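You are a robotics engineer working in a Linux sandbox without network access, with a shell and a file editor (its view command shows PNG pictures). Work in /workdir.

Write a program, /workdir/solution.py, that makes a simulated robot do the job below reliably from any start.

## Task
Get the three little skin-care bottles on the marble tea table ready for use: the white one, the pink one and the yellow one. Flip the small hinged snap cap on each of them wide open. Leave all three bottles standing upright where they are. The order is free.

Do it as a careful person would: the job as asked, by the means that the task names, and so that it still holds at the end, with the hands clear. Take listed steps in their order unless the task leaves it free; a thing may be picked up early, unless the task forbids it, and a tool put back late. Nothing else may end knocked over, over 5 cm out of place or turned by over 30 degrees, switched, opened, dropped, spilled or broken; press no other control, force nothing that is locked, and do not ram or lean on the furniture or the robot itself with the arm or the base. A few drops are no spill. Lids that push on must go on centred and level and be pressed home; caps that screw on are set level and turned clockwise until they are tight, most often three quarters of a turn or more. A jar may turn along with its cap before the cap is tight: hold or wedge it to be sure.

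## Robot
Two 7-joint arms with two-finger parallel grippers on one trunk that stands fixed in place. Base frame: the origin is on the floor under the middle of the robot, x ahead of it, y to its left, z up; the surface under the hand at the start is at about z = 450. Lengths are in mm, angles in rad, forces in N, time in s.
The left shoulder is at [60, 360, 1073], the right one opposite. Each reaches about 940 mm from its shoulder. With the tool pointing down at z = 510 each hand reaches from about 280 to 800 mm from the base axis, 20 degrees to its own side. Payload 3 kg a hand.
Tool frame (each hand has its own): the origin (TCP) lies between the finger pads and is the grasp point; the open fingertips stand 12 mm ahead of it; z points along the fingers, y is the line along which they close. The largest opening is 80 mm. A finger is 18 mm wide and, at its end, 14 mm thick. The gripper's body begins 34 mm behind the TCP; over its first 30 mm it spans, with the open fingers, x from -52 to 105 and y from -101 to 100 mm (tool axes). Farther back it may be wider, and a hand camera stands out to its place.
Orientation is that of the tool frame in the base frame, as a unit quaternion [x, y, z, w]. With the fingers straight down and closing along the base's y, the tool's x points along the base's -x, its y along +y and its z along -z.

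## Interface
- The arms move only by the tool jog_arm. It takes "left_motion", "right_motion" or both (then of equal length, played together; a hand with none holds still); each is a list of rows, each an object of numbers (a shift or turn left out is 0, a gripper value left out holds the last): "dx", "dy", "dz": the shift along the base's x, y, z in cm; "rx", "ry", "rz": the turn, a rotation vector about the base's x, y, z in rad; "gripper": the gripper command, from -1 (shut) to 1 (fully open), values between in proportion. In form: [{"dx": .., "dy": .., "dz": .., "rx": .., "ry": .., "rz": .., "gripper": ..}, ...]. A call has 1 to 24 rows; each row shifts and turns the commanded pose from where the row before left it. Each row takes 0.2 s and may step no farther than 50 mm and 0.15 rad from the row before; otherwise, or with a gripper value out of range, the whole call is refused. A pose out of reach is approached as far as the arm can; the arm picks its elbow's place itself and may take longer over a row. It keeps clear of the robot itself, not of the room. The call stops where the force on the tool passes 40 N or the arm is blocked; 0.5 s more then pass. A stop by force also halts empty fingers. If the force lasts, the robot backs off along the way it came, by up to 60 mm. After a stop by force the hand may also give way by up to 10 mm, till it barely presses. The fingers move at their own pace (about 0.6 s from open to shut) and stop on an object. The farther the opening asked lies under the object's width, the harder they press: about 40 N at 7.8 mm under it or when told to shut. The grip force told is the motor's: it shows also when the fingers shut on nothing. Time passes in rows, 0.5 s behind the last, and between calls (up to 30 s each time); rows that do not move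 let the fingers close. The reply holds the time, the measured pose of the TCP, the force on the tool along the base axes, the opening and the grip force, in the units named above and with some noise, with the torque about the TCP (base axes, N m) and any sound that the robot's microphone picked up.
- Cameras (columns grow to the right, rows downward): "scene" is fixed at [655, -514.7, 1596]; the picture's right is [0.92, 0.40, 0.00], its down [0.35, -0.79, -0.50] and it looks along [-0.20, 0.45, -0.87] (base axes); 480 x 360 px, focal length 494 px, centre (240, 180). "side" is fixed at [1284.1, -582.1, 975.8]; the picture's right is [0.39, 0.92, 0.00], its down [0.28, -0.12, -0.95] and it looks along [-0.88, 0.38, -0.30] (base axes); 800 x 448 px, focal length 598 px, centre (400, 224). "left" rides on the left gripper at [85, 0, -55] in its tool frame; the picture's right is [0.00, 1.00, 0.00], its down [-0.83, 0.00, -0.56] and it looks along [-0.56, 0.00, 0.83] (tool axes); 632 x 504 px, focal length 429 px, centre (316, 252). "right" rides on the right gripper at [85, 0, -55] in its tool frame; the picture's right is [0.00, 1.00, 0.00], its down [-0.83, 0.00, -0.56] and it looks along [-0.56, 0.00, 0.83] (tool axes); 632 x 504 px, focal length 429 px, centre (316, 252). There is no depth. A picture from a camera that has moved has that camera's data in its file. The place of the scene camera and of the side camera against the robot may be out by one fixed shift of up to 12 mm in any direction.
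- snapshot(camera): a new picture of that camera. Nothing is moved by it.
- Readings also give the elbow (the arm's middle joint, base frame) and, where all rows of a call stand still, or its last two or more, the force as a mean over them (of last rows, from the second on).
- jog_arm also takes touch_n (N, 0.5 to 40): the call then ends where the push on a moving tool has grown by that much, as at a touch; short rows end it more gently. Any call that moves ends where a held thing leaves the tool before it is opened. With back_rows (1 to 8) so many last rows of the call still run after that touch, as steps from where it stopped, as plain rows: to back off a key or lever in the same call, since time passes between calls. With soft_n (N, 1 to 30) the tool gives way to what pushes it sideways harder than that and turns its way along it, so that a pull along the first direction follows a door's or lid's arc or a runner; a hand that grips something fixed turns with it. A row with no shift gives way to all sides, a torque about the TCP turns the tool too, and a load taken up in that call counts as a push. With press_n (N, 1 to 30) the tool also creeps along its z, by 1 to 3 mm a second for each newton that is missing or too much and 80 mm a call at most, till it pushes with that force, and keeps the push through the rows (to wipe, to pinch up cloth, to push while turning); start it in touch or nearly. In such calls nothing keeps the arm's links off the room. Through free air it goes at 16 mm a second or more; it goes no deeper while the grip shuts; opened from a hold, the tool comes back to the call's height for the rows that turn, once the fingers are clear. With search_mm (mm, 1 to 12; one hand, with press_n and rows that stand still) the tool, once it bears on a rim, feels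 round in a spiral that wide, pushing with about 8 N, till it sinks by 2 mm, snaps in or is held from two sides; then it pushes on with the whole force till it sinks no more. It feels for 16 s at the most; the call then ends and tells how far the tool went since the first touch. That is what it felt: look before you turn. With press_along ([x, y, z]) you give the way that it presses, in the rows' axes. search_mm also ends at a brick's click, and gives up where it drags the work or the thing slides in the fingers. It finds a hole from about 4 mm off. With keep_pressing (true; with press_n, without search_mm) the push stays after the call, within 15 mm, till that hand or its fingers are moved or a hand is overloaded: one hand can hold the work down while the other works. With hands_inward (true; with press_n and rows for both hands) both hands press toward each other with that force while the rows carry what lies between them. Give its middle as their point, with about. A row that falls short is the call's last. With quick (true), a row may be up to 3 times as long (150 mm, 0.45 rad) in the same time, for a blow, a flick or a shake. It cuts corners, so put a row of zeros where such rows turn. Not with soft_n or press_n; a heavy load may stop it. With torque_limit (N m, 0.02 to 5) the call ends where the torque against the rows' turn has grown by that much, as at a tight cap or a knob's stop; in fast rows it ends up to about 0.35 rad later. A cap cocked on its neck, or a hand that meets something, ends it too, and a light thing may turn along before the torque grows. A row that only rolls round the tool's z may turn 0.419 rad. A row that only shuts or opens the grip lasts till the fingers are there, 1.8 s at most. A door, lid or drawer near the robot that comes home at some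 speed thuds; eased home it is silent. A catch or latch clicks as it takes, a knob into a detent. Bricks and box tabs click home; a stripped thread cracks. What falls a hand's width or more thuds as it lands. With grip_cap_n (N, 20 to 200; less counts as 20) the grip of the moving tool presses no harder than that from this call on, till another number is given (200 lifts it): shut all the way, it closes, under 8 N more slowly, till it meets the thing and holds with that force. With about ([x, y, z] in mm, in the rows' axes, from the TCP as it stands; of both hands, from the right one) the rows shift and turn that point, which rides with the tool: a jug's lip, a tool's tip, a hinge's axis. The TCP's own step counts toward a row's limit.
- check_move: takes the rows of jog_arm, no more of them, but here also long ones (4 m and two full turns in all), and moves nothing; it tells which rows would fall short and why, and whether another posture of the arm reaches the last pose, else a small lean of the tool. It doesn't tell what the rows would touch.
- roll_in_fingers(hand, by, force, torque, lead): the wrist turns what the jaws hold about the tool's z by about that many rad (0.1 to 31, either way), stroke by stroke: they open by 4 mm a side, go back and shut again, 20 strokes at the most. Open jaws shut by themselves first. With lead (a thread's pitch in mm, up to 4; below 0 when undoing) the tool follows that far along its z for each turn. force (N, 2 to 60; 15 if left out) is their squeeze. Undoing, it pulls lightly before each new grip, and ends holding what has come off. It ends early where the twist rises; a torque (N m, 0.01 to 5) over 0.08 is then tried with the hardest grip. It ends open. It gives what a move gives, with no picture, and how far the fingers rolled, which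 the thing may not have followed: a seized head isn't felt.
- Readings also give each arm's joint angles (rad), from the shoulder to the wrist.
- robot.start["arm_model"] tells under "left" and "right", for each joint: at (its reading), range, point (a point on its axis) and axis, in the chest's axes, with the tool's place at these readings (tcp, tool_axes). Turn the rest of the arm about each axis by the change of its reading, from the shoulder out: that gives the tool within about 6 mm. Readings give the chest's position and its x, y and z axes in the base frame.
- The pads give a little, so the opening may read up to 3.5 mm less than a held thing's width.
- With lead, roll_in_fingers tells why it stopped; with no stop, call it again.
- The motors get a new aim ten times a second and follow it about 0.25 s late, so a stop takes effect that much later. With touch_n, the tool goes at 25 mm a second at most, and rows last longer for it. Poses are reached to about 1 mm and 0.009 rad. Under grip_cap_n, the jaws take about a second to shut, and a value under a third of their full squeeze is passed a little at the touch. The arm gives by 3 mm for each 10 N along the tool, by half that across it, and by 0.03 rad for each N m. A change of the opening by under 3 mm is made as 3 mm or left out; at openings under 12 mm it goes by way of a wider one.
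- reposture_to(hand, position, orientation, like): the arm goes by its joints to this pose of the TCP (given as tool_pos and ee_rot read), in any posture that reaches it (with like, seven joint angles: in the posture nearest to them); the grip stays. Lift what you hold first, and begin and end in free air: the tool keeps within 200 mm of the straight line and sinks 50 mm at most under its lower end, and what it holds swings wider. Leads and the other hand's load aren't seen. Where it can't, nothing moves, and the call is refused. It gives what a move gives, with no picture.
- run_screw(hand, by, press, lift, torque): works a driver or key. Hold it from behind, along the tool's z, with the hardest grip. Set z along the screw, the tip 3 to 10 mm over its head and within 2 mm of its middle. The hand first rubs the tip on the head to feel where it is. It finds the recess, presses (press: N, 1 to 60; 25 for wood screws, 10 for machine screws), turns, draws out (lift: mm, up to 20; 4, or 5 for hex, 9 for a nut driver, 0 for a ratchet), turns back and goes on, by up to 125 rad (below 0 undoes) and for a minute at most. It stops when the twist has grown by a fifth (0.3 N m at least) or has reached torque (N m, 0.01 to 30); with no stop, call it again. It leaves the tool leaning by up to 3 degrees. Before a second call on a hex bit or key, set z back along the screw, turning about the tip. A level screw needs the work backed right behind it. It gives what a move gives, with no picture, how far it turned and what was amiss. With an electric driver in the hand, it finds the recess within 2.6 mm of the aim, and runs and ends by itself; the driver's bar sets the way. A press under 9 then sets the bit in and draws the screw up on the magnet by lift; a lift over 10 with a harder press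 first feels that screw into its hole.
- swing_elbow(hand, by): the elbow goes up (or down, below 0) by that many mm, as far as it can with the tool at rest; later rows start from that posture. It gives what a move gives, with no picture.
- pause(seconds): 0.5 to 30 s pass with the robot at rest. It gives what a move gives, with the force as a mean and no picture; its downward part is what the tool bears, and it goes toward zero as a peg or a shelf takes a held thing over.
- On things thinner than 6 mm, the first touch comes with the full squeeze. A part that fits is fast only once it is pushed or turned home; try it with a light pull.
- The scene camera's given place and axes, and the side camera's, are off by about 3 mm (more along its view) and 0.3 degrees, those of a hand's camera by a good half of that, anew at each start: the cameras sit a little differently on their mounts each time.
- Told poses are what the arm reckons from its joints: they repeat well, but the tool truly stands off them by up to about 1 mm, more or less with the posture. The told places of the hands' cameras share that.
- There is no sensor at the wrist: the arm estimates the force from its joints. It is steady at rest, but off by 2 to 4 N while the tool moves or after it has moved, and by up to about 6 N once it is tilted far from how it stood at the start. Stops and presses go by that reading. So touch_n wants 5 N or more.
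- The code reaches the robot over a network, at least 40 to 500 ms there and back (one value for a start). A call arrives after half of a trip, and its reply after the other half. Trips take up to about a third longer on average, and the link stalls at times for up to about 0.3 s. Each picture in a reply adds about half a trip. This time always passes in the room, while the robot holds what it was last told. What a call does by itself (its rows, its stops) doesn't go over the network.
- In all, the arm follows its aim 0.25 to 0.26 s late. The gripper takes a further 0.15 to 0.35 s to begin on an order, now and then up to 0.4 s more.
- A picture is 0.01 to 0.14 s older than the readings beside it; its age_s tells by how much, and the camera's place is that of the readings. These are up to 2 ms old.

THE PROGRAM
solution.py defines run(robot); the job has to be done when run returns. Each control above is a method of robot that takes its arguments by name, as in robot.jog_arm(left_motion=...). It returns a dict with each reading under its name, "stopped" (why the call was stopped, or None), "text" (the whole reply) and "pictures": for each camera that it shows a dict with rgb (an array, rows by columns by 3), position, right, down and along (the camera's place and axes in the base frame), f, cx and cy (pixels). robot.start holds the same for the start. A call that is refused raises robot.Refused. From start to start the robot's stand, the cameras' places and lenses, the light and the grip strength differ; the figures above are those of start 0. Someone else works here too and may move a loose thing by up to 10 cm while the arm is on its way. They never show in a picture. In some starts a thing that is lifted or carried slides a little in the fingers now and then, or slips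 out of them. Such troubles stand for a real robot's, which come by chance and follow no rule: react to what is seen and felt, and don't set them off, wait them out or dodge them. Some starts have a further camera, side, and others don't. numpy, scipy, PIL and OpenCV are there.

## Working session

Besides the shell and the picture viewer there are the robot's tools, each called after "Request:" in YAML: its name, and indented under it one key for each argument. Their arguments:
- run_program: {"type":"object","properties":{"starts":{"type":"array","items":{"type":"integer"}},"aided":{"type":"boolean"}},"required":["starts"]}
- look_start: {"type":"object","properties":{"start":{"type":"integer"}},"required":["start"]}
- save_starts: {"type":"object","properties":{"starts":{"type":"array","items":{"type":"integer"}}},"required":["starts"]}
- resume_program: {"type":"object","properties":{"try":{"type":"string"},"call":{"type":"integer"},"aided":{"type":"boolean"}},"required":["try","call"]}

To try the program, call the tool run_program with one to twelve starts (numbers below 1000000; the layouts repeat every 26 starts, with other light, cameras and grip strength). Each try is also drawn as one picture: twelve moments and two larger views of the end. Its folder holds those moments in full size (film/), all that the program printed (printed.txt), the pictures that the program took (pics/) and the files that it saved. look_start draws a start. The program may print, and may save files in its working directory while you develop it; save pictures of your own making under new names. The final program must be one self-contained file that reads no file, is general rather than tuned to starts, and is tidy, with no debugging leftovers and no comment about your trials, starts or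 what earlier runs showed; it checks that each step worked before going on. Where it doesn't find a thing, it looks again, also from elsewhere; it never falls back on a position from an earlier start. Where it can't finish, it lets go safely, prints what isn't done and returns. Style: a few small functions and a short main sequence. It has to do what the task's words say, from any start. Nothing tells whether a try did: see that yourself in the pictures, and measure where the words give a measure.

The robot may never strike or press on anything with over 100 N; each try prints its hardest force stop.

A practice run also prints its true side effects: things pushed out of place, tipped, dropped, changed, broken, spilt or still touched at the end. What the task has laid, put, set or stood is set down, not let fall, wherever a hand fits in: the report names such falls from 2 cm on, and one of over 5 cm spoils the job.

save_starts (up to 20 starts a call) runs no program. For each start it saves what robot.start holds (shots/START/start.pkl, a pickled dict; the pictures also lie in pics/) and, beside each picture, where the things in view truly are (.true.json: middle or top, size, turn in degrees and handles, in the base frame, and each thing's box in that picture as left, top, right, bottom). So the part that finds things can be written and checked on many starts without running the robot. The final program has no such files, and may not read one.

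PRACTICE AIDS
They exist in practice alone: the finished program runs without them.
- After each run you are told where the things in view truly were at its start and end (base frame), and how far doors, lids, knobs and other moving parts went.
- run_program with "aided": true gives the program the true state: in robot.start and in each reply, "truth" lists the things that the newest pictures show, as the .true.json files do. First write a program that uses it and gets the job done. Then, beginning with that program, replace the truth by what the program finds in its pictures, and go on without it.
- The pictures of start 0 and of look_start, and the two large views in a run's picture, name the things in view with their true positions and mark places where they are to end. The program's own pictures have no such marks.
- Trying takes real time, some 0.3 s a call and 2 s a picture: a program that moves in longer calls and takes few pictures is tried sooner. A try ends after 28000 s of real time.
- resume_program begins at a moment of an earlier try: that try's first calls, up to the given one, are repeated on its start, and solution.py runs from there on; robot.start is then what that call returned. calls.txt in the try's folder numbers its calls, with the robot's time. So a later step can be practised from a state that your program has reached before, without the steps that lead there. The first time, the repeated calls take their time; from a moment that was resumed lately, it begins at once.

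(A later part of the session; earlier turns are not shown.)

```bash
cd /workdir; cat > summ.py <<'E'
import json,glob,pickle,numpy as np
for s in range(26):
    d=pickle.load(open(f'shots/{s}/start.pkl','rb'))
    th={}
    for f in glob.glob(f'shots/{s}/pics/*.true.json'):
        for t in json.load(open(f))['things']:
            th[(t['name'],tuple(t['centre']))]=t
    print('==',s,list(d['pictures']),'L',d['left_tool_pos'],'R',d['right_tool_pos'],d['chest position'],d['chest axes'][0], 'scene',d['pictures']['scene']['position'],d['pictures']['scene']['f'])
    for k,t in sorted(th.items()):
        if 'bottle' in k[0]:
            if 'handles' in t:
                h=np.array(t['handles'][0])-np.array(t['pivot'])
                print('   ',k[0],t['centre'],'ang %.0f'%np.degrees(np.arctan2(h[1],h[0])),'len %.1f dz %.0f'%(np.hypot(h[0],h[1]),h[2]))
            else: print('   ',k[0],t['centre'],t['size'],t['yaw'])
    print('      others:',[(k[0],[int(v) for v in k[1]]) for k in sorted(th) if 'bottle' not in k[0]])
E
python3 summ.py
```

```text
== 0 ['scene', 'right', 'left', 'side'] L [662.0, 211.3, 814.1] R [337.8, -674.2, 809.3] [-0.1, 0.1, 1072.9] [1.0, -0.0004, 0.0] scene [ 655.  -514.7 1596. ] 494.5
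    baby oil bottle [450.0, 120.0, 514.0] [62.0, 45.0, 128.0] -90.0
    baby oil bottle lid [449.0, 120.0, 583.0] ang 180 len 36.0 dz 8
    face lotion bottle lid [429.0, -80.0, 593.0] ang 180 len 36.0 dz 8
    hand gel bottle lid [715.0, -190.0, 593.0] ang 55 len 36.6 dz 8
      others: [('food tub lid', [665, -585, 542]), ('fruit bowl', [395, -380, 509]), ('kitchen roll', [970, 0, 580]), ('mandarin', [353, -385, 477]), ('mandarin', [421, -416, 477]), ('snack tub', [665, -585, 618]), ('wipes pack', [900, 300, 487])]
== 1 ['scene', 'right', 'left', 'side'] L [553.6, 252.9, 818.1] R [565.3, -195.9, 816.3] [-0.0, -0.0, 1073.1] [1.0, 0.0, 0.0] scene [ 620.    93.  1470.6] 451.4
    baby oil bottle [450.0, 220.0, 514.0] [62.0, 45.0, 128.0] -90.0
    baby oil bottle lid [449.0, 220.0, 583.0] ang 180 len 36.0 dz 8
    face lotion bottle [430.0, 20.0, 519.0] [62.0, 45.0, 138.0] -90.0
    face lotion bottle lid [429.0, 20.0, 593.0] ang 180 len 36.0 dz 8
    hand gel bottle [715.0, -90.0, 519.0] [52.0, 52.0, 138.0] 145.0
    hand gel bottle lid [715.0, -89.0, 593.0] ang 56 len 36.1 dz 8
      others: [('food tub lid', [665, -485, 542]), ('fruit bowl', [395, -280, 509]), ('mandarin', [353, -285, 477]), ('mandarin', [415, -240, 477]), ('mandarin', [421, -316, 477]), ('remote control', [641, -243, 565]), ('snack tub', [665, -485, 618]), ('snack tub', [680, -270, 530])]
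== 2 ['scene', 'right', 'left', 'side'] L [569.0, 233.3, 789.6] R [543.5, -275.0, 808.0] [0.2, -0.0, 1073.2] [1.0, 0.0, 0.0] scene [ 566.1  -45.6 1495.7] 334.5
    baby oil bottle [450.0, 170.0, 514.0] [62.0, 45.0, 128.0] -90.0
    baby oil bottle lid [449.0, 170.0, 583.0] ang 180 len 36.0 dz 8
    face lotion bottle [430.0, -30.0, 519.0] [62.0, 45.0, 138.0] -90.0
    face lotion bottle lid [429.0, -30.0, 593.0] ang 180 len 36.0 dz 8
    hand gel bottle [715.0, -140.0, 519.0] [52.0, 52.0, 138.0] 145.0
    hand gel bottle lid [715.0, -139.0, 593.0] ang 56 len 36.1 dz 8
      others: [('food tub', [665, -535, 497]), ('food tub lid', [665, -535, 542]), ('fruit bowl', [395, -330, 509]), ('mandarin', [415, -290, 477]), ('mandarin', [421, -366, 477]), ('remote control', [641, -293, 565]), ('snack tub', [665, -535, 618]), ('snack tub', [680, -320, 530])]
== 3 ['scene', 'right', 'left', 'side'] L [524.3, 221.3, 859.3] R [575.3, -352.6, 761.7] [0.0, 0.1, 1073.1] [1.0, -0.0004, 0.0] scene [ 379.5  -93.9 1510.1] 433.0
    baby oil bottle [450.0, 120.0, 514.0] [62.0, 45.0, 128.0] -90.0
    baby oil bottle lid [449.0, 120.0, 583.0] ang 180 len 36.0 dz 8
    face lotion bottle [430.0, -80.0, 519.0] [62.0, 45.0, 138.0] -90.0
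    face lotion bottle lid [429.0, -80.0, 593.0] ang 180 len 36.0 dz 8
    hand gel bottle [715.0, -190.0, 519.0] [52.0, 52.0, 138.0] 145.0
    hand gel bottle lid [715.0, -190.0, 593.0] ang 55 len 36.6 dz 8
      others: [('food tub', [665, -585, 497]), ('food tub lid', [665, -585, 542]), ('fruit bowl', [395, -380, 509]), ('mandarin', [353, -385, 477]), ('mandarin', [415, -340, 477]), ('mandarin', [421, -416, 477]), ('remote control', [641, -343, 565]), ('snack tub', [665, -585, 618]), ('snack tub', [680, -370, 530])]
== 4 ['scene', 'right', 'left', 'side'] L [561.1, 369.4, 763.7] R [494.6, -165.9, 842.8] [0.2, -0.2, 1072.9] [1.0, 0.0, 0.0] scene [ 392.4   63.  1519.2] 384.4
    baby oil bottle [450.0, 220.0, 514.0] [62.0, 45.0, 128.0] -90.0
    baby oil bottle lid [449.0, 220.0, 583.0] ang 180 len 36.0 dz 8
    face lotion bottle [430.0, 20.0, 519.0] [62.0, 45.0, 138.0] -90.0
    face lotion bottle lid [429.0, 20.0, 593.0] ang 180 len 36.0 dz 8
    hand gel bottle [715.0, -90.0, 519.0] [52.0, 52.0, 138.0] 145.0
    hand gel bottle lid [715.0, -89.0, 593.0] ang 56 len 36.1 dz 8
      others: [('fruit bowl', [395, -280, 509]), ('mandarin', [353, -285, 477]), ('mandarin', [415, -240, 477]), ('mandarin', [421, -316, 477]), ('remote control', [641, -243, 565]), ('snack tub', [665, -485, 618]), ('snack tub', [680, -270, 530]), ('wipes pack', [900, 400, 487])]
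== 5 ['scene', 'right', 'left', 'side'] L [629.9, 211.5, 753.0] R [651.2, -205.0, 758.5] [-0.0, 0.0, 1073.0] [1.0, -0.0004, 0.0] scene [ 188.6  162.2 1430.7] 327.4
    baby oil bottle [450.0, 170.0, 514.0] [62.0, 45.0, 128.0] -90.0
    baby oil bottle lid [449.0, 170.0, 583.0] ang 180 len 36.0 dz 8
    face lotion bottle [430.0, -30.0, 519.0] [62.0, 45.0, 138.0] -90.0
    face lotion bottle lid [429.0, -30.0, 593.0] ang 180 len 36.0 dz 8
    hand gel bottle [715.0, -140.0, 519.0] [52.0, 52.0, 138.0] 145.0
    hand gel bottle lid [715.0, -140.0, 593.0] ang 55 len 36.6 dz 8
      others: [('food tub', [665, -535, 497]), ('food tub lid', [665, -535, 542]), ('fruit bowl', [395, -330, 509]), ('kitchen roll', [970, 50, 580]), ('mandarin', [415, -290, 477]), ('mandarin', [421, -366, 477]), ('remote control', [641, -293, 565]), ('snack tub', [665, -535, 618]), ('snack tub', [680, -320, 530]), ('wipes pack', [900, 350, 487])]
== 6 ['scene', 'right', 'left', 'side'] L [539.8, 148.8, 807.6] R [506.6, -238.3, 836.0] [-0.0, 0.1, 1073.2] [1.0, 0.0, 0.0] scene [ 193.    32.8 1453. ] 339.1
    baby oil bottle [450.0, 120.0, 514.0] [62.0, 45.0, 128.0] -90.0
    baby oil bottle lid [449.0, 120.0, 583.0] ang 180 len 36.0 dz 8
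    face lotion bottle [430.0, -80.0, 519.0] [62.0, 45.0, 138.0] -90.0
    face lotion bottle lid [429.0, -80.0, 593.0] ang 180 len 36.0 dz 8
    hand gel bottle [715.0, -190.0, 519.0] [52.0, 52.0, 138.0] 145.0
    hand gel bottle lid [715.0, -189.0, 593.0] ang 56 len 36.1 dz 8
      others: [('fruit bowl', [395, -380, 509]), ('mandarin', [353, -385, 477]), ('mandarin', [415, -340, 477]), ('mandarin', [421, -416, 477]), ('remote control', [641, -343, 565]), ('snack tub', [665, -585, 618]), ('snack tub', [680, -370, 530])]
== 7 ['scene', 'right', 'left', 'side'] L [571.1, 353.2, 760.0] R [669.4, -184.3, 775.7] [0.0, 0.1, 1073.0] [1.0, 0.0, 0.0] scene [ 627.2   59.8 1494. ] 406.1
    baby oil bottle [450.0, 220.0, 514.0] [62.0, 45.0, 128.0] -90.0
    baby oil bottle lid [449.0, 220.0, 583.0] ang 180 len 36.0 dz 8
    face lotion bottle [430.0, 20.0, 519.0] [62.0, 45.0, 138.0] -90.0
    face lotion bottle lid [429.0, 20.0, 593.0] ang 180 len 36.0 dz 8
    hand gel bottle [715.0, -90.0, 519.0] [52.0, 52.0, 138.0] 145.0
    hand gel bottle lid [715.0, -89.0, 593.0] ang 56 len 36.1 dz 8
      others: [('food tub', [665, -485, 497]), ('food tub lid', [665, -485, 542]), ('fruit bowl', [395, -280, 509]), ('mandarin', [415, -240, 477]), ('mandarin', [421, -316, 477]), ('remote control', [641, -243, 565]), ('snack tub', [665, -485, 618]), ('snack tub', [680, -270, 530]), ('wipes pack', [900, 400, 487]), ('wire bowl', [910, -400, 496])]
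== 8 ['scene', 'right', 'left', 'side'] L [602.2, 299.5, 826.6] R [600.0, -313.5, 753.2] [-0.1, 0.1, 1072.8] [1.0, -0.0004, 0.0] scene [ 285.2   81.9 1497.3] 332.4
    baby oil bottle [450.0, 170.0, 514.0] [62.0, 45.0, 128.0] -90.0
    baby oil bottle lid [449.0, 170.0, 583.0] ang 180 len 36.0 dz 8
    face lotion bottle [430.0, -30.0, 519.0] [62.0, 45.0, 138.0] -90.0
    face lotion bottle lid [429.0, -30.0, 593.0] ang 180 len 36.0 dz 8
    hand gel bottle [715.0, -140.0, 519.0] [52.0, 52.0, 138.0] 145.0
    hand gel bottle lid [715.0, -140.0, 593.0] ang 55 len 36.6 dz 8
      others: [('food tub', [665, -535, 497]), ('food tub lid', [665, -535, 542]), ('fruit bowl', [395, -330, 509]), ('mandarin', [353, -335, 477]), ('mandarin', [415, -290, 477]), ('mandarin', [421, -366, 477]), ('remote control', [641, -293, 565]), ('snack tub', [665, -535, 618]), ('snack tub', [680, -320, 530]), ('water flask', [790, -650, 597])]
== 9 ['scene', 'right', 'left', 'side'] L [520.8, 206.8, 835.2] R [591.9, -313.2, 825.1] [-0.1, 0.0, 1073.1] [1.0, -0.0004, 0.0] scene [ 243.9   10.7 1475.6] 344.3
    baby oil bottle [450.0, 120.0, 514.0] [62.0, 45.0, 128.0] -90.0
    baby oil bottle lid [449.0, 120.0, 583.0] ang 180 len 36.0 dz 8
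    face lotion bottle [430.0, -80.0, 519.0] [62.0, 45.0, 138.0] -90.0
    face lotion bottle lid [429.0, -80.0, 593.0] ang 180 len 36.0 dz 8
    hand gel bottle [715.0, -190.0, 519.0] [52.0, 52.0, 138.0] 145.0
    hand gel bottle lid [715.0, -190.0, 593.0] ang 55 len 36.6 dz 8
      others: [('food tub', [665, -585, 497]), ('food tub lid', [665, -585, 542]), ('fruit bowl', [395, -380, 509]), ('mandarin', [353, -385, 477]), ('mandarin', [415, -340, 477]), ('mandarin', [421, -416, 477]), ('remote control', [641, -343, 565]), ('snack tub', [665, -585, 618]), ('snack tub', [680, -370, 530]), ('water flask cap', [790, -700, 730])]
== 10 ['scene', 'right', 'left', 'side'] L [606.4, 303.4, 826.1] R [576.0, -760.4, 833.8] [0.1, -0.1, 1073.1] [1.0, -0.0004, 0.0] scene [ 427.6 -406.9 1712. ] 494.5
    baby oil bottle [450.0, 220.0, 514.0] [62.0, 45.0, 128.0] -90.0
    baby oil bottle lid [449.0, 220.0, 583.0] ang 180 len 36.0 dz 8
    face lotion bottle lid [429.0, 20.0, 593.0] ang 180 len 36.0 dz 8
    hand gel bottle lid [715.0, -90.0, 593.0] ang 55 len 36.6 dz 8
      others: [('food tub lid', [665, -485, 542]), ('snack tub', [665, -485, 618]), ('water flask', [790, -600, 597]), ('water flask cap', [790, -600, 730])]
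== 11 ['scene', 'right', 'left', 'side'] L [631.2, 230.1, 800.0] R [507.6, -236.5, 844.1] [-0.0, 0.0, 1073.0] [1.0, 0.0, 0.0] scene [ 483.9 -231.8 1459. ] 471.7
    baby oil bottle [450.0, 170.0, 514.0] [62.0, 45.0, 128.0] -90.0
    baby oil bottle lid [449.0, 170.0, 583.0] ang 180 len 36.0 dz 8
    face lotion bottle [430.0, -30.0, 519.0] [62.0, 45.0, 138.0] -90.0
    face lotion bottle lid [429.0, -30.0, 593.0] ang 180 len 36.0 dz 8
    hand gel bottle [715.0, -140.0, 519.0] [52.0, 52.0, 138.0] 145.0
    hand gel bottle lid [715.0, -139.0, 593.0] ang 56 len 36.1 dz 8
      others: [('food tub lid', [665, -535, 542]), ('fruit bowl', [395, -330, 509]), ('kitchen roll', [970, 50, 580]), ('mandarin', [353, -335, 477]), ('mandarin', [415, -290, 477]), ('mandarin', [421, -366, 477]), ('remote control', [641, -293, 565]), ('snack tub', [665, -535, 618]), ('snack tub', [680, -320, 530]), ('wipes pack', [900, 350, 487])]
== 12 ['scene', 'right', 'left', 'side'] L [594.7, 312.5, 756.9] R [534.3, -128.9, 837.9] [0.2, 0.1, 1073.0] [1.0, 0.0, 0.0] scene [ 354.9  138.1 1505.2] 365.8
    baby oil bottle [450.0, 220.0, 514.0] [62.0, 45.0, 128.0] -90.0
    baby oil bottle lid [449.0, 220.0, 583.0] ang 180 len 36.0 dz 8
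    face lotion bottle [430.0, 20.0, 519.0] [62.0, 45.0, 138.0] -90.0
    face lotion bottle lid [429.0, 20.0, 593.0] ang 180 len 36.0 dz 8
    hand gel bottle [715.0, -90.0, 519.0] [52.0, 52.0, 138.0] 145.0
    hand gel bottle lid [715.0, -89.0, 593.0] ang 56 len 36.1 dz 8
      others: [('fruit bowl', [395, -280, 509]), ('mandarin', [353, -285, 477]), ('mandarin', [415, -240, 477]), ('mandarin', [421, -316, 477]), ('remote control', [641, -243, 565]), ('snack tub', [665, -485, 618]), ('snack tub', [680, -270, 530]), ('wipes pack', [900, 400, 487])]
== 13 ['scene', 'right', 'left', 'side'] L [612.9, 207.6, 768.1] R [524.6, -266.2, 779.6] [0.2, 0.0, 1073.1] [1.0, -0.0004, 0.0] scene [ 221.2   26.6 1833.6] 494.5
    baby oil bottle [450.0, 170.0, 514.0] [62.0, 45.0, 128.0] -90.0
    baby oil bottle lid [449.0, 170.0, 583.0] ang 180 len 36.0 dz 8
    face lotion bottle [430.0, -30.0, 519.0] [62.0, 45.0, 138.0] -90.0
    face lotion bottle lid [429.0, -30.0, 593.0] ang 180 len 36.0 dz 8
    hand gel bottle [715.0, -140.0, 519.0] [52.0, 52.0, 138.0] 145.0
    hand gel bottle lid [715.0, -140.0, 593.0] ang 55 len 36.6 dz 8
      others: [('food tub', [665, -535, 497]), ('food tub lid', [665, -535, 542]), ('fruit bowl', [395, -330, 509]), ('mandarin', [353, -335, 477]), ('mandarin', [415, -290, 477]), ('mandarin', [421, -366, 477]), ('remote control', [641, -293, 565]), ('snack tub', [665, -535, 618]), ('snack tub', [680, -320, 530]), ('wipes pack', [900, 350, 487])]
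== 14 ['scene', 'right', 'left', 'side'] L [529.9, 234.5, 821.6] R [557.4, -121.9, 826.4] [0.1, 0.1, 1073.1] [1.0, -0.0004, 0.0] scene [ 513.3   53.1 1489.6] 433.7
    baby oil bottle [450.0, 220.0, 514.0] [62.0, 45.0, 128.0] -90.0
    baby oil bottle lid [449.0, 220.0, 583.0] ang 180 len 36.0 dz 8
    face lotion bottle [430.0, 20.0, 519.0] [62.0, 45.0, 138.0] -90.0
    face lotion bottle lid [429.0, 20.0, 593.0] ang 180 len 36.0 dz 8
    hand gel bottle [715.0, -90.0, 519.0] [52.0, 52.0, 138.0] 145.0
    hand gel bottle lid [715.0, -90.0, 593.0] ang 55 len 36.6 dz 8
      others: [('fruit bowl', [395, -280, 509]), ('mandarin', [421, -316, 477]), ('remote control', [641, -243, 565]), ('snack tub', [665, -485, 618]), ('snack tub', [680, -270, 530])]
== 15 ['scene', 'right', 'left', 'side'] L [617.5, 239.8, 858.0] R [644.7, -234.0, 763.6] [-0.0, 0.2, 1073.0] [1.0, -0.0004, 0.0] scene [ 558.     8.7 1487.9] 396.4
    baby oil bottle [450.0, 170.0, 514.0] [62.0, 45.0, 128.0] -90.0
    baby oil bottle lid [449.0, 170.0, 583.0] ang 180 len 36.0 dz 8
    face lotion bottle [430.0, -30.0, 519.0] [62.0, 45.0, 138.0] -90.0
    face lotion bottle lid [429.0, -30.0, 593.0] ang 180 len 36.0 dz 8
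    hand gel bottle [715.0, -140.0, 519.0] [52.0, 52.0, 138.0] 145.0
    hand gel bottle lid [715.0, -140.0, 593.0] ang 55 len 36.6 dz 8
      others: [('food tub', [665, -535, 497]), ('food tub lid', [665, -535, 542]), ('fruit bowl', [395, -330, 509]), ('mandarin', [353, -335, 477]), ('mandarin', [415, -290, 477]), ('mints box', [910, -450, 489]), ('remote control', [641, -293, 565]), ('snack tub', [665, -535, 618]), ('snack tub', [680, -320, 530]), ('wire bowl', [910, -450, 496])]
== 16 ['scene', 'right', 'left', 'side'] L [543.6, 295.1, 851.2] R [584.7, -146.9, 832.8] [0.1, -0.0, 1073.1] [1.0, 0.0, 0.0] scene [ 384.9  131.3 1500.9] 422.4
    baby oil bottle [450.0, 220.0, 514.0] [62.0, 45.0, 128.0] -90.0
    baby oil bottle lid [449.0, 220.0, 583.0] ang 180 len 36.0 dz 8
    face lotion bottle [430.0, 20.0, 519.0] [62.0, 45.0, 138.0] -90.0
    face lotion bottle lid [429.0, 20.0, 593.0] ang 180 len 36.0 dz 8
    hand gel bottle [715.0, -90.0, 519.0] [52.0, 52.0, 138.0] 145.0
    hand gel bottle lid [715.0, -89.0, 593.0] ang 56 len 36.1 dz 8
      others: [('food tub lid', [665, -485, 542]), ('fruit bowl', [395, -280, 509]), ('mandarin', [353, -285, 477]), ('mandarin', [415, -240, 477]), ('mandarin', [421, -316, 477]), ('remote control', [641, -243, 565]), ('snack tub', [665, -485, 618]), ('snack tub', [680, -270, 530])]
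== 17 ['scene', 'right', 'left', 'side'] L [589.4, 183.7, 794.1] R [602.9, -202.9, 857.8] [-0.1, -0.0, 1072.9] [1.0, -0.0004, 0.0] scene [ 308.1   86.3 1478.3] 328.0
    baby oil bottle [450.0, 170.0, 514.0] [62.0, 45.0, 128.0] -90.0
    baby oil bottle lid [449.0, 170.0, 583.0] ang 180 len 36.0 dz 8
    face lotion bottle [430.0, -30.0, 519.0] [62.0, 45.0, 138.0] -90.0
    face lotion bottle lid [429.0, -30.0, 593.0] ang 180 len 36.0 dz 8
    hand gel bottle [715.0, -140.0, 519.0] [52.0, 52.0, 138.0] 145.0
    hand gel bottle lid [715.0, -140.0, 593.0] ang 55 len 36.6 dz 8
      others: [('fruit bowl', [395, -330, 509]), ('mandarin', [415, -290, 477]), ('remote control', [641, -293, 565]), ('snack tub', [665, -535, 618]), ('snack tub', [680, -320, 530])]
== 18 ['scene', 'right', 'left', 'side'] L [590.3, 254.3, 787.1] R [576.4, -759.5, 812.5] [0.0, -0.0, 1073.0] [1.0, 0.0, 0.0] scene [ 645.7 -317.4 1674.2] 494.5
    baby oil bottle [450.0, 220.0, 514.0] [62.0, 45.0, 128.0] -90.0
    baby oil bottle lid [449.0, 220.0, 583.0] ang 180 len 36.0 dz 8
    face lotion bottle [430.0, 20.0, 519.0] [62.0, 45.0, 138.0] -90.0
    face lotion bottle lid [429.0, 20.0, 593.0] ang 180 len 36.0 dz 8
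    hand gel bottle lid [715.0, -89.0, 593.0] ang 56 len 36.1 dz 8
      others: [('food tub', [665, -485, 497]), ('food tub lid', [665, -485, 542]), ('snack tub', [665, -485, 618]), ('water flask', [790, -600, 597]), ('water flask cap', [790, -600, 730])]
== 19 ['scene', 'right', 'left', 'side'] L [592.2, 317.1, 812.8] R [570.3, -241.0, 794.6] [-0.1, -0.1, 1073.0] [1.0, 0.0, 0.0] scene [ 502.3  109.4 1509.8] 442.7
    baby oil bottle [450.0, 170.0, 514.0] [62.0, 45.0, 128.0] -90.0
    baby oil bottle lid [449.0, 170.0, 583.0] ang 180 len 36.0 dz 8
    face lotion bottle [430.0, -30.0, 519.0] [62.0, 45.0, 138.0] -90.0
    face lotion bottle lid [429.0, -30.0, 593.0] ang 180 len 36.0 dz 8
    hand gel bottle [715.0, -140.0, 519.0] [52.0, 52.0, 138.0] 145.0
    hand gel bottle lid [715.0, -139.0, 593.0] ang 56 len 36.1 dz 8
      others: [('food tub', [665, -535, 497]), ('food tub lid', [665, -535, 542]), ('fruit bowl', [395, -330, 509]), ('mandarin', [353, -335, 477]), ('mandarin', [415, -290, 477]), ('mandarin', [421, -366, 477]), ('remote control', [641, -293, 565]), ('snack tub', [665, -535, 618]), ('snack tub', [680, -320, 530])]
== 20 ['scene', 'right', 'left', 'side'] L [552.3, 175.7, 802.1] R [536.5, -806.5, 846.8] [0.1, -0.0, 1072.9] [1.0, -0.0004, 0.0] scene [ 517.5 -283.6 1724.1] 494.5
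    baby oil bottle [450.0, 170.0, 514.0] [62.0, 45.0, 128.0] -90.0
    baby oil bottle lid [449.0, 170.0, 583.0] ang 180 len 36.0 dz 8
    face lotion bottle [430.0, -30.0, 519.0] [62.0, 45.0, 138.0] -90.0
    face lotion bottle lid [429.0, -30.0, 593.0] ang 180 len 36.0 dz 8
    hand gel bottle lid [715.0, -140.0, 593.0] ang 55 len 36.6 dz 8
      others: [('food tub lid', [665, -535, 542]), ('snack tub', [665, -535, 618]), ('water flask', [790, -650, 597]), ('water flask cap', [790, -650, 730])]
== 21 ['scene', 'right', 'left', 'side'] L [617.9, 327.3, 855.2] R [544.7, -264.3, 757.6] [0.1, 0.1, 1073.1] [1.0, -0.0004, 0.0] scene [ 244.3  -96.4 1489.1] 380.2
    baby oil bottle [450.0, 170.0, 514.0] [62.0, 45.0, 128.0] -90.0
    baby oil bottle lid [449.0, 170.0, 583.0] ang 180 len 36.0 dz 8
    face lotion bottle [430.0, -30.0, 519.0] [62.0, 45.0, 138.0] -90.0
    face lotion bottle lid [429.0, -30.0, 593.0] ang 180 len 36.0 dz 8
    hand gel bottle [715.0, -140.0, 519.0] [52.0, 52.0, 138.0] 145.0
    hand gel bottle lid [715.0, -140.0, 593.0] ang 55 len 36.6 dz 8
      others: [('food tub', [665, -535, 497]), ('food tub lid', [665, -535, 542]), ('fruit bowl', [395, -330, 509]), ('mandarin', [353, -335, 477]), ('mandarin', [415, -290, 477]), ('mandarin', [421, -366, 477]), ('remote control', [641, -293, 565]), ('snack tub', [665, -535, 618]), ('snack tub', [680, -320, 530])]
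== 22 ['scene', 'right', 'left', 'side'] L [633.7, 221.4, 787.4] R [610.4, -301.7, 840.2] [-0.1, -0.1, 1073.2] [1.0, -0.0004, 0.0] scene [ 398.3  -21.1 1513.2] 369.7
    baby oil bottle [450.0, 170.0, 514.0] [62.0, 45.0, 128.0] -90.0
    baby oil bottle lid [449.0, 170.0, 583.0] ang 180 len 36.0 dz 8
    face lotion bottle [430.0, -30.0, 519.0] [62.0, 45.0, 138.0] -90.0
    face lotion bottle lid [429.0, -30.0, 593.0] ang 180 len 36.0 dz 8
    hand gel bottle [715.0, -140.0, 519.0] [52.0, 52.0, 138.0] 145.0
    hand gel bottle lid [715.0, -140.0, 593.0] ang 55 len 36.6 dz 8
      others: [('food tub', [665, -535, 497]), ('food tub lid', [665, -535, 542]), ('fruit bowl', [395, -330, 509]), ('kitchen roll', [970, 50, 580]), ('mandarin', [415, -290, 477]), ('mandarin', [421, -366, 477]), ('remote control', [641, -293, 565]), ('snack tub', [665, -535, 618]), ('snack tub', [680, -320, 530]), ('wipes pack', [900, 350, 487])]
== 23 ['scene', 'right', 'left', 'side'] L [501.1, 203.5, 842.4] R [491.9, -203.7, 853.4] [0.0, -0.0, 1073.0] [1.0, 0.0, 0.0] scene [ 202.4  137.9 1438. ] 323.0
    baby oil bottle [450.0, 170.0, 514.0] [62.0, 45.0, 128.0] -90.0
    baby oil bottle lid [449.0, 170.0, 583.0] ang 180 len 36.0 dz 8
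    face lotion bottle [430.0, -30.0, 519.0] [62.0, 45.0, 138.0] -90.0
    face lotion bottle lid [429.0, -30.0, 593.0] ang 180 len 36.0 dz 8
    hand gel bottle [715.0, -140.0, 519.0] [52.0, 52.0, 138.0] 145.0
    hand gel bottle lid [715.0, -139.0, 593.0] ang 56 len 36.1 dz 8
      others: [('fruit bowl', [395, -330, 509]), ('mandarin', [353, -335, 477]), ('mandarin', [415, -290, 477]), ('mandarin', [421, -366, 477]), ('remote control', [641, -293, 565]), ('snack tub', [665, -535, 618]), ('snack tub', [680, -320, 530])]
== 24 ['scene', 'right', 'left', 'side'] L [594.5, 197.3, 769.4] R [609.1, -297.1, 803.8] [0.0, -0.0, 1073.1] [1.0, -0.0004, 0.0] scene [ 240.3 -128.8 1488.5] 481.7
    baby oil bottle [450.0, 170.0, 514.0] [62.0, 45.0, 128.0] -90.0
    baby oil bottle lid [449.0, 170.0, 583.0] ang 180 len 36.0 dz 8
    face lotion bottle [430.0, -30.0, 519.0] [62.0, 45.0, 138.0] -90.0
    face lotion bottle lid [429.0, -30.0, 593.0] ang 180 len 36.0 dz 8
    hand gel bottle [715.0, -140.0, 519.0] [52.0, 52.0, 138.0] 145.0
    hand gel bottle lid [715.0, -140.0, 593.0] ang 55 len 36.6 dz 8
      others: [('food tub', [665, -535, 497]), ('food tub lid', [665, -535, 542]), ('fruit bowl', [395, -330, 509]), ('mandarin', [353, -335, 477]), ('mandarin', [415, -290, 477]), ('mandarin', [421, -366, 477]), ('remote control', [641, -293, 565]), ('snack tub', [665, -535, 618]), ('snack tub', [680, -320, 530]), ('wipes pack', [900, 350, 487])]
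== 25 ['scene', 'right', 'left', 'side'] L [650.3, 230.2, 776.6] R [634.1, -272.4, 820.1] [0.0, -0.1, 1072.8] [1.0, 0.0, 0.0] scene [ 379.6 -138.  1491.9] 431.5
    baby oil bottle [450.0, 170.0, 514.0] [62.0, 45.0, 128.0] -90.0
    baby oil bottle lid [449.0, 170.0, 583.0] ang 180 len 36.0 dz 8
    face lotion bottle lid [429.0, -30.0, 593.0] ang 180 len 36.0 dz 8
    hand gel bottle [715.0, -140.0, 519.0] [52.0, 52.0, 138.0] 145.0
    hand gel bottle lid [715.0, -139.0, 593.0] ang 56 len 36.1 dz 8
      others: [('food tub', [665, -535, 497]), ('food tub lid', [665, -535, 542]), ('fruit bowl', [395, -330, 509]), ('kitchen roll', [970, 50, 580]), ('mandarin', [415, -290, 477]), ('mandarin', [421, -366, 477]), ('remote control', [641, -293, 565]), ('snack tub', [665, -535, 618]), ('snack tub', [680, -320, 530]), ('water flask cap', [790, -650, 730]), ('wipes pack', [900, 350, 487])]
```

```bash
cd /workdir; cat > mont.py <<'E'
import pickle,numpy as np
from PIL import Image,ImageDraw
for name,rng in (('a',range(0,12)),('b',range(12,26))):
    W=4;H=(len(rng)+3)//4
    im=Image.new('RGB',(480*W,360*H))
    for i,s in enumerate(rng):
        d=pickle.load(open(f'shots/{s}/start.pkl','rb'))
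        p=Image.fromarray(d['pictures']['scene']['rgb']); ImageDraw.Draw(p).text((5,5),str(s),fill=(255,255,0))
        im.paste(p,(480*(i%W),360*(i//W)))
    im.save(f'/tmp/m_{name}.png')
E
python3 mont.py
```

```text
(no output)
```

View /tmp/m_a.png

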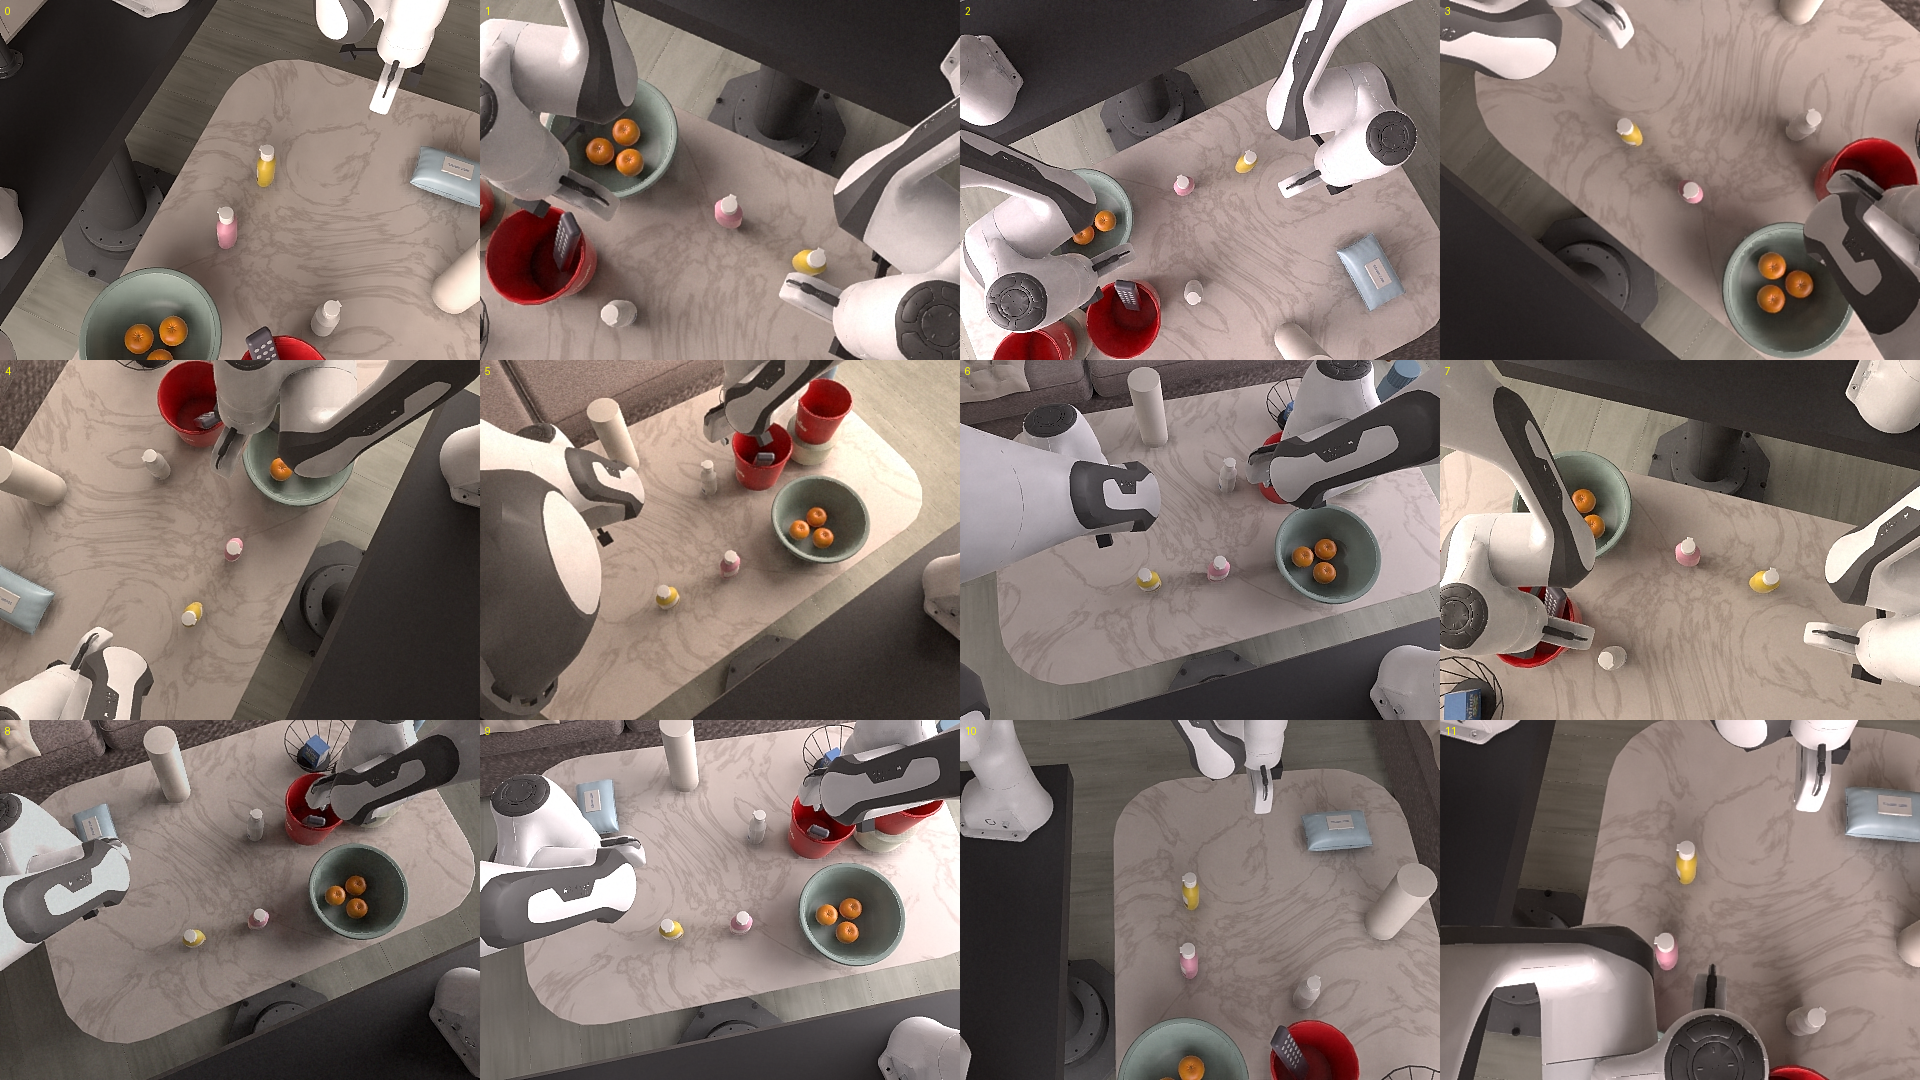

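View /workdir/runs/002_start1/pics/000_side.png

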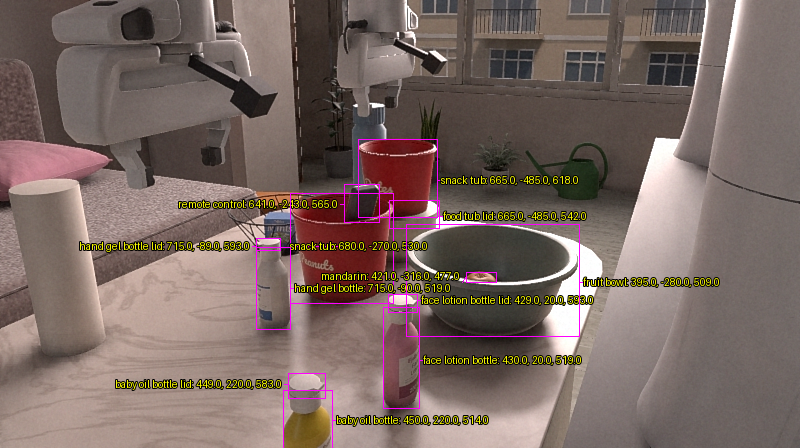

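```bash
cd /workdir; cat > lib0.py <<'E'
import numpy as np
from scipy.spatial.transform import Rotation as Rot
class Bot:
    def __init__(s, robot):
        s.r=robot; s.last=robot.start
    def pose(s,h):
        return np.array(s.last[h+'_tool_pos'],float), Rot.from_quat(s.last[h+'_ee_rot']).as_matrix()
    def rows(s,h,p,R,step=40,rstep=0.14,grip=None):
        p0,R0=s.pose(h)
        d=np.array(p)-p0; w=Rot.from_matrix(R@R0.T).as_rotvec()
        n=max(1,int(np.ceil(max(np.linalg.norm(d)/step,np.linalg.norm(w)/rstep))))
        row=dict(dx=d[0]/n/10,dy=d[1]/n/10,dz=d[2]/n/10,rx=w[0]/n,ry=w[1]/n,rz=w[2]/n)
        if grip is not None: row['gripper']=grip
        return [dict(row) for _ in range(n)]
    def move(s,h,p,R,step=40,rstep=0.14,grip=None,**k):
        rows=s.rows(h,p,R,step,rstep,grip)
        for i in range(0,len(rows),24):
            s.last=s.r.jog_arm(**{h+'_motion':rows[i:i+24]},**k)
            if s.last['stopped']: break
        p1,R1=s.pose(h)
        print('move',h,np.round(p,1),'err',np.round(p1-p,1),'%.3f'%Rot.from_matrix(R1@R.T).magnitude(),'stop',s.last['stopped'],'F',s.last[h+'_contact_force'],'q',s.last[h+'_joint angles'])
        return s.last
    def snap(s,c):
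        s.last=s.r.snapshot(camera=c); return s.last['pictures'][c]
def frame(z,x):
    z=np.array(z,float); z/=np.linalg.norm(z); x=np.array(x,float); x=x-z*(x@z); x/=np.linalg.norm(x)
    return np.stack([x,np.cross(z,x),z],1)
def az(a): a=np.radians(a); return np.array([np.cos(a),np.sin(a),0.])
UP=np.array([0,0,1.])
def tool(heading,pitch):
    "fingers point along heading, pitch deg below level; camera on top (pitch<90) i.e. x is up/forward"
    c,s=np.cos(np.radians(pitch)),np.sin(np.radians(pitch))
    return frame(az(heading)*c-UP*s, az(heading)*s+UP*c)
E
cat lib0.py > solution.py; cat >> solution.py <<'E'
def run(robot):
    b=Bot(robot)
    T={t['name']:t for t in robot.start['truth']} if isinstance(robot.start['truth'],list) else robot.start['truth']
    print(robot.start['truth'])
    c=np.array([450,220,585.])
    R=frame([0,0,-1],[-1,0,0])
    r=b.move('left',c+[0,0,150],R); print(r['text']); print(r['pictures'].keys())
    b.move('left',c+[0,0,60],R); b.snap('left'); print(b.last['text'])
    b.move('left',c+[0,0,25],R); b.snap('left')
    b.move('left',c+[0,0,60],R)
    R=frame([0,0,-1],[0,1,0])
    b.move('left',c+[0,0,60],R); b.snap('left')
    b.move('left',c+[0,0,25],R); b.snap('left')
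    b.move('left',c+[0,0,80],R)
    # camera looks straight down
    R=frame([-0.56,0,-0.83],[-1,0,0])
    b.move('left',c+[0,0,100]-R@np.array([85,0,-55.]),R); b.snap('left')
    b.move('left',c+[0,0,250],frame([0,0,-1],[0,1,0]))
    R=tool(-90,50)
    b.move('left',c+[0,60,100],R)
    R=frame([0,0.5,-0.866],[0,1,0])
    b.move('left',c+[0,0,100],R)
    b.move('left',c+[0,-20,45],R); b.snap('left')
    b.snap('side')
E
```

```text
(no output)
```

Request:
run_program:
  starts: [1]
  aided: true

```text
start 1: the program crashed; ended at 3 s after 3 calls; force stops 0; side effects: none; picture: runs/004_start1/film.png
truly, at the start (base frame, mm): hand gel bottle lid middle [715.0, -89.0, 593.0], turned to -0.0 degrees (shut 0.0, open 150.0); face lotion bottle lid middle [429.0, 20.0, 593.0], turned to -0.0 degrees (shut 0.0, open 150.0); baby oil bottle lid middle [449.0, 220.0, 583.0], turned to -0.0 degrees (shut 0.0, open 150.0); remote control middle [641.0, -243.0, 565.0], turned 145.0 degrees; snack tub middle [680.0, -270.0, 530.0], turned 145.0 degrees; baby oil bottle middle [450.0, 220.0, 514.0], turned -90.0 degrees; hand gel bottle middle [715.0, -90.0, 519.0], turned 145.0 degrees; fruit bowl middle [395.0, -280.0, 509.0], turned 145.0 degrees; snack tub middle [665.0, -485.0, 618.0], turned 145.0 degrees; mandarin middle [415.0, -240.0, 477.0], turned -80.0 degrees; mandarin middle [421.0, -316.0, 477.0], turned -130.0 degrees; face lotion bottle middle [430.0, 20.0, 519.0], turned -90.0 degrees; food tub lid middle [665.0, -485.0, 542.0], turned 145.0 degrees; mandarin middle [353.0, -285.0, 477.0], turned -180.0 degrees
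truly, at the end (base frame, mm): hand gel bottle lid middle [715.0, -89.0, 593.0], turned to -0.0 degrees (shut 0.0, open 150.0); face lotion bottle lid middle [429.0, 20.0, 593.0], turned to -0.0 degrees (shut 0.0, open 150.0); baby oil bottle lid middle [449.0, 220.0, 583.0], turned to -0.0 degrees (shut 0.0, open 150.0); baby oil bottle middle [450.0, 220.0, 514.0], turned -90.0 degrees; face lotion bottle middle [430.0, 20.0, 519.0], turned -90.0 degrees; remote control middle [641.0, -243.0, 565.0], turned 145.0 degrees; snack tub middle [680.0, -270.0, 530.0], turned 145.0 degrees; hand gel bottle middle [715.0, -90.0, 519.0], turned 145.0 degrees; fruit bowl middle [395.0, -280.0, 509.0], turned 145.0 degrees; snack tub middle [665.0, -485.0, 618.0], turned 145.0 degrees; mandarin middle [415.0, -240.0, 477.0], turned -80.0 degrees; mandarin middle [421.0, -316.0, 477.0], turned -130.0 degrees; food tub lid middle [665.0, -485.0, 542.0], turned 145.0 degrees; mandarin middle [353.0, -285.0, 477.0], turned -180.0 degrees
truly, parts that move: hand gel bottle lid turns from 0 (shut) to 150 (open) degrees: -0 at the start, -0 to -0 on the way, -0 at the end; face lotion bottle lid turns from 0 (shut) to 150 (open) degrees: -0 at the start, -0 to -0 on the way, -0 at the end; baby oil bottle lid turns from 0 (shut) to 150 (open) degrees: -0 at the start, -0 to -0 on the way, -0 at the end
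darin', 'centre': [415.0, -240.0, 477.0], 'size': [62.0, 62.0, 46.0], 'yaw': -80.0, 'tilt': 0, 'foot_top_z': [454.0, 500.0]}, {'name': 'mandarin', 'centre': [421.0, -316.0, 477.0], 'size': [62.0, 62.0, 46.0], 'yaw': -130.0, 'tilt': 0, 'foot_top_z': [454.0, 500.0]}, {'name': 'face lotion bottle', 'centre': [430.0, 20.0, 519.0], 'size': [62.0, 45.0, 138.0], 'yaw': -90.0, 'tilt': 0, 'foot_top_z': [450.0, 588.0]}, {'name': 'food tub lid', 'centre': [665.0, -485.0, 542.0], 'size': [181.0, 180.0, 16.0], 'yaw': 145.0, 'tilt': 0, 'foot_top_z': [534.0, 550.0]}, {'name': 'mandarin', 'centre': [353.0, -285.0, 477.0], 'size': [62.0, 62.0, 46.0], 'yaw': -180.0, 'tilt': 0, 'foot_top_z': [454.0, 500.0]}]
move left [450. 220. 735.] err [-0.4  1.  -0.6] 0.002 stop None F [-0.4, -0.6, 0.0] q [0.304, 0.466, 0.016, 2.602, -0.108, 0.073, 0.428]
clock: 1.4
left_tool_pos: [449.6, 221.0, 734.4]
left_ee_rot: [-0.001, 1.0, 0.0, 0.0]
left_contact_force: [-0.4, -0.6, 0.0]
left_moment: [-0.09, -0.18, -0.12]
left_grip_width: 80.0
left_gripper_force: 0.0
left_joint angles: [0.304, 0.466, 0.016, 2.602, -0.108, 0.073, 0.428]
left_elbow: [264.9, 294.0, 1318.1]
right_tool_pos: [565.3, -195.9, 816.3]
right_ee_rot: [0.0, 1.0, 0.0, 0.0]
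right_contact_force: [-1.2, 0.6, 0.1]
right_moment: [-0.05, -0.07, 0.01]
right_grip_width: 80.0
right_gripper_force: 0.0
right_joint angles: [0.328, 0.403, -0.014, 2.283, 0.012, 0.457, 0.307]
right_elbow: [248.9, -297.1, 1331.0]
left joints allow a turn about the tool's z of: [4.887, -2.618]
chest position: [-0.0, -0.0, 1073.1]
chest axes: [[1.0, 0.0, 0.0], [0.0, 1.0, 0.0], [0.0, 0.0, 1.0]]
dict_keys([])
move left [450. 220. 645.] err [ 0.7 -0.9  1. ] 0.000 stop None F [-0.4, -1.0, 1.3] q [0.339, 0.77, -0.012, 2.459, -0.103, -0.086, 0.433]
taken
Traceback (most recent call last):
  File "solution.py", line 42, in run
    b.move('left',c+[0,0,25],R); b.snap('left')
    ~~~~~~^^^^^^^^^^^^^^^^^^^^^
  File "solution.py", line 16, in move
    rows=s.rows(h,p,R,step,rstep,grip)
  File "solution.py", line 9, in rows
    p0,R0=s.pose(h)
          ~~~~~~^^^
  File "solution.py", line 7, in pose
    return np.array(s.last[h+'_tool_pos'],float), Rot.from_quat(s.last[h+'_ee_rot']).as_matrix()
                    ~~~~~~^^^^^^^^^^^^^^^
KeyError: 'left_tool_pos'
```

```bash
cd /workdir; sed -i "s/s.last=s.r.snapshot(camera=c); return s.last\['pictures'\]\[c\]/return s.r.snapshot(camera=c)['pictures'][c]/" lib0.py solution.py; sed -i "/print(robot.start\['truth'\])/d; s/; print(r\['text'\]); print(r\['pictures'\].keys())//; s/; print(b.last\['text'\])//" solution.py; ls runs/004_start1 runs/004_start1/*; cat runs/004_start1/calls.txt
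```

```text
runs/004_start1/calls.txt
runs/004_start1/film.png
runs/004_start1/printed.txt
runs/004_start1/solution.py

runs/004_start1:
calls.txt
film
film.png
pics
printed.txt
solution.py

runs/004_start1/film:
00_0s.png
01_0s.png
02_0s.png
03_0s.png
04_0s.png
05_0s.png
06_3s.png
07_3s.png
08_3s.png
09_3s.png
10_3s.png
11_3s.png

runs/004_start1/pics:
000_left.json
000_left.png
000_right.json
000_right.png
000_scene.json
000_scene.png
000_side.json
000_side.png
003_left.json
003_left.png
1 1.4 s jog_arm
2 2.8 s jog_arm
3 3.0 s snapshot
```

Request:
run_program:
  starts: [1]
  aided: true

```text
start 1: the program ran to its end; ended at 28 s after 19 calls; force stops 0; side effects: none; picture: runs/005_start1/film.png
truly, at the start (base frame, mm): hand gel bottle lid middle [715.0, -89.0, 593.0], turned to -0.0 degrees (shut 0.0, open 150.0); face lotion bottle lid middle [429.0, 20.0, 593.0], turned to -0.0 degrees (shut 0.0, open 150.0); baby oil bottle lid middle [449.0, 220.0, 583.0], turned to -0.0 degrees (shut 0.0, open 150.0); remote control middle [641.0, -243.0, 565.0], turned 145.0 degrees; snack tub middle [680.0, -270.0, 530.0], turned 145.0 degrees; baby oil bottle middle [450.0, 220.0, 514.0], turned -90.0 degrees; hand gel bottle middle [715.0, -90.0, 519.0], turned 145.0 degrees; fruit bowl middle [395.0, -280.0, 509.0], turned 145.0 degrees; snack tub middle [665.0, -485.0, 618.0], turned 145.0 degrees; mandarin middle [415.0, -240.0, 477.0], turned -80.0 degrees; mandarin middle [421.0, -316.0, 477.0], turned -130.0 degrees; face lotion bottle middle [430.0, 20.0, 519.0], turned -90.0 degrees; food tub lid middle [665.0, -485.0, 542.0], turned 145.0 degrees; mandarin middle [353.0, -285.0, 477.0], turned -180.0 degrees
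truly, at the end (base frame, mm): hand gel bottle lid middle [715.0, -89.0, 593.0], turned to -0.0 degrees (shut 0.0, open 150.0); face lotion bottle lid middle [429.0, 20.0, 593.0], turned to -0.0 degrees (shut 0.0, open 150.0); baby oil bottle lid middle [449.0, 220.0, 583.0], turned to -0.0 degrees (shut 0.0, open 150.0); baby oil bottle middle [450.0, 220.0, 514.0], turned -90.0 degrees; remote control middle [641.0, -243.0, 565.0], turned 145.0 degrees; face lotion bottle middle [430.0, 20.0, 519.0], turned -90.0 degrees; snack tub middle [680.0, -270.0, 530.0], turned 145.0 degrees; hand gel bottle middle [715.0, -90.0, 519.0], turned 145.0 degrees; fruit bowl middle [395.0, -280.0, 509.0], turned 145.0 degrees; snack tub middle [665.0, -485.0, 618.0], turned 145.0 degrees; mandarin middle [415.0, -240.0, 477.0], turned -80.0 degrees; mandarin middle [421.0, -316.0, 477.0], turned -130.0 degrees; food tub lid middle [665.0, -485.0, 542.0], turned 145.0 degrees; mandarin middle [353.0, -285.0, 477.0], turned -180.0 degrees
truly, parts that move: hand gel bottle lid turns from 0 (shut) to 150 (open) degrees: -0 at the start, -0 to -0 on the way, -0 at the end; face lotion bottle lid turns from 0 (shut) to 150 (open) degrees: -0 at the start, -0 to -0 on the way, -0 at the end; baby oil bottle lid turns from 0 (shut) to 150 (open) degrees: -0 at the start, -0 to -0 on the way, -0 at the end
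move left [450. 220. 735.] err [-0.4  1.  -0.6] 0.002 stop None F [-0.4, -0.6, 0.0] q [0.304, 0.466, 0.016, 2.602, -0.108, 0.073, 0.428]
move left [450. 220. 645.] err [ 0.7 -0.9  1. ] 0.000 stop None F [-0.4, -1.0, 1.3] q [0.339, 0.77, -0.012, 2.459, -0.103, -0.086, 0.433]
move left [450. 220. 610.] err [-0.1  0.  -0.2] 0.002 stop None F [0.4, -0.8, 0.5] q [0.344, 0.888, -0.017, 2.389, -0.098, -0.134, 0.429]
move left [450. 220. 645.] err [-0.6  0.1 -0.7] 0.002 stop None F [-0.4, -0.6, 0.9] q [0.339, 0.775, -0.014, 2.461, -0.098, -0.096, 0.428]
move left [450. 220. 645.] err [ 0.7 -0.2  0.6] 0.005 stop None F [0.6, -0.6, -0.1] q [0.25, 0.784, -0.059, 2.389, -0.841, -0.052, -0.524]
move left [450. 220. 610.] err [0.6 0.4 0.5] 0.006 stop None F [-0.2, -1.2, 1.0] q [0.286, 0.899, -0.091, 2.316, -0.833, -0.101, -0.513]
move left [450. 220. 665.] err [ 0.   0.  -0.1] 0.006 stop None F [-1.7, -2.2, 0.9] q [0.201, 0.717, -0.012, 2.428, -0.84, -0.005, -0.539]
move left [489.7 220.  591.9] err [-1.  -0.4 -0.1] 0.004 stop None F [-0.2, -0.5, -0.7] q [0.108, 1.045, 0.145, 1.854, -0.003, 0.831, 0.223]
move left [450. 220. 835.] err [1.5 0.1 0.2] 0.003 stop None F [0.0, -0.8, 0.3] q [-0.225, 0.147, 0.525, 2.672, -0.22, 0.346, -1.07]
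move left [450. 280. 685.] err [-1.9  0.1  0.5] 0.005 stop None F [0.7, 0.0, 0.4] q [-0.661, 1.101, 0.394, 1.974, -2.525, -0.487, -2.597]
move left [450. 220. 685.] err [-1.8 55.3  0.3] 2.944 stop None F [-0.7, 1.2, -0.5] q [-0.634, 1.154, 0.478, 1.85, -2.854, -0.572, -2.393]
move left [450. 200. 630.] err [-3.7 73.8 54.3] 2.918 stop None F [-0.2, 1.1, -1.0] q [-0.625, 1.152, 0.476, 1.852, -2.862, -0.572, -2.402]
```

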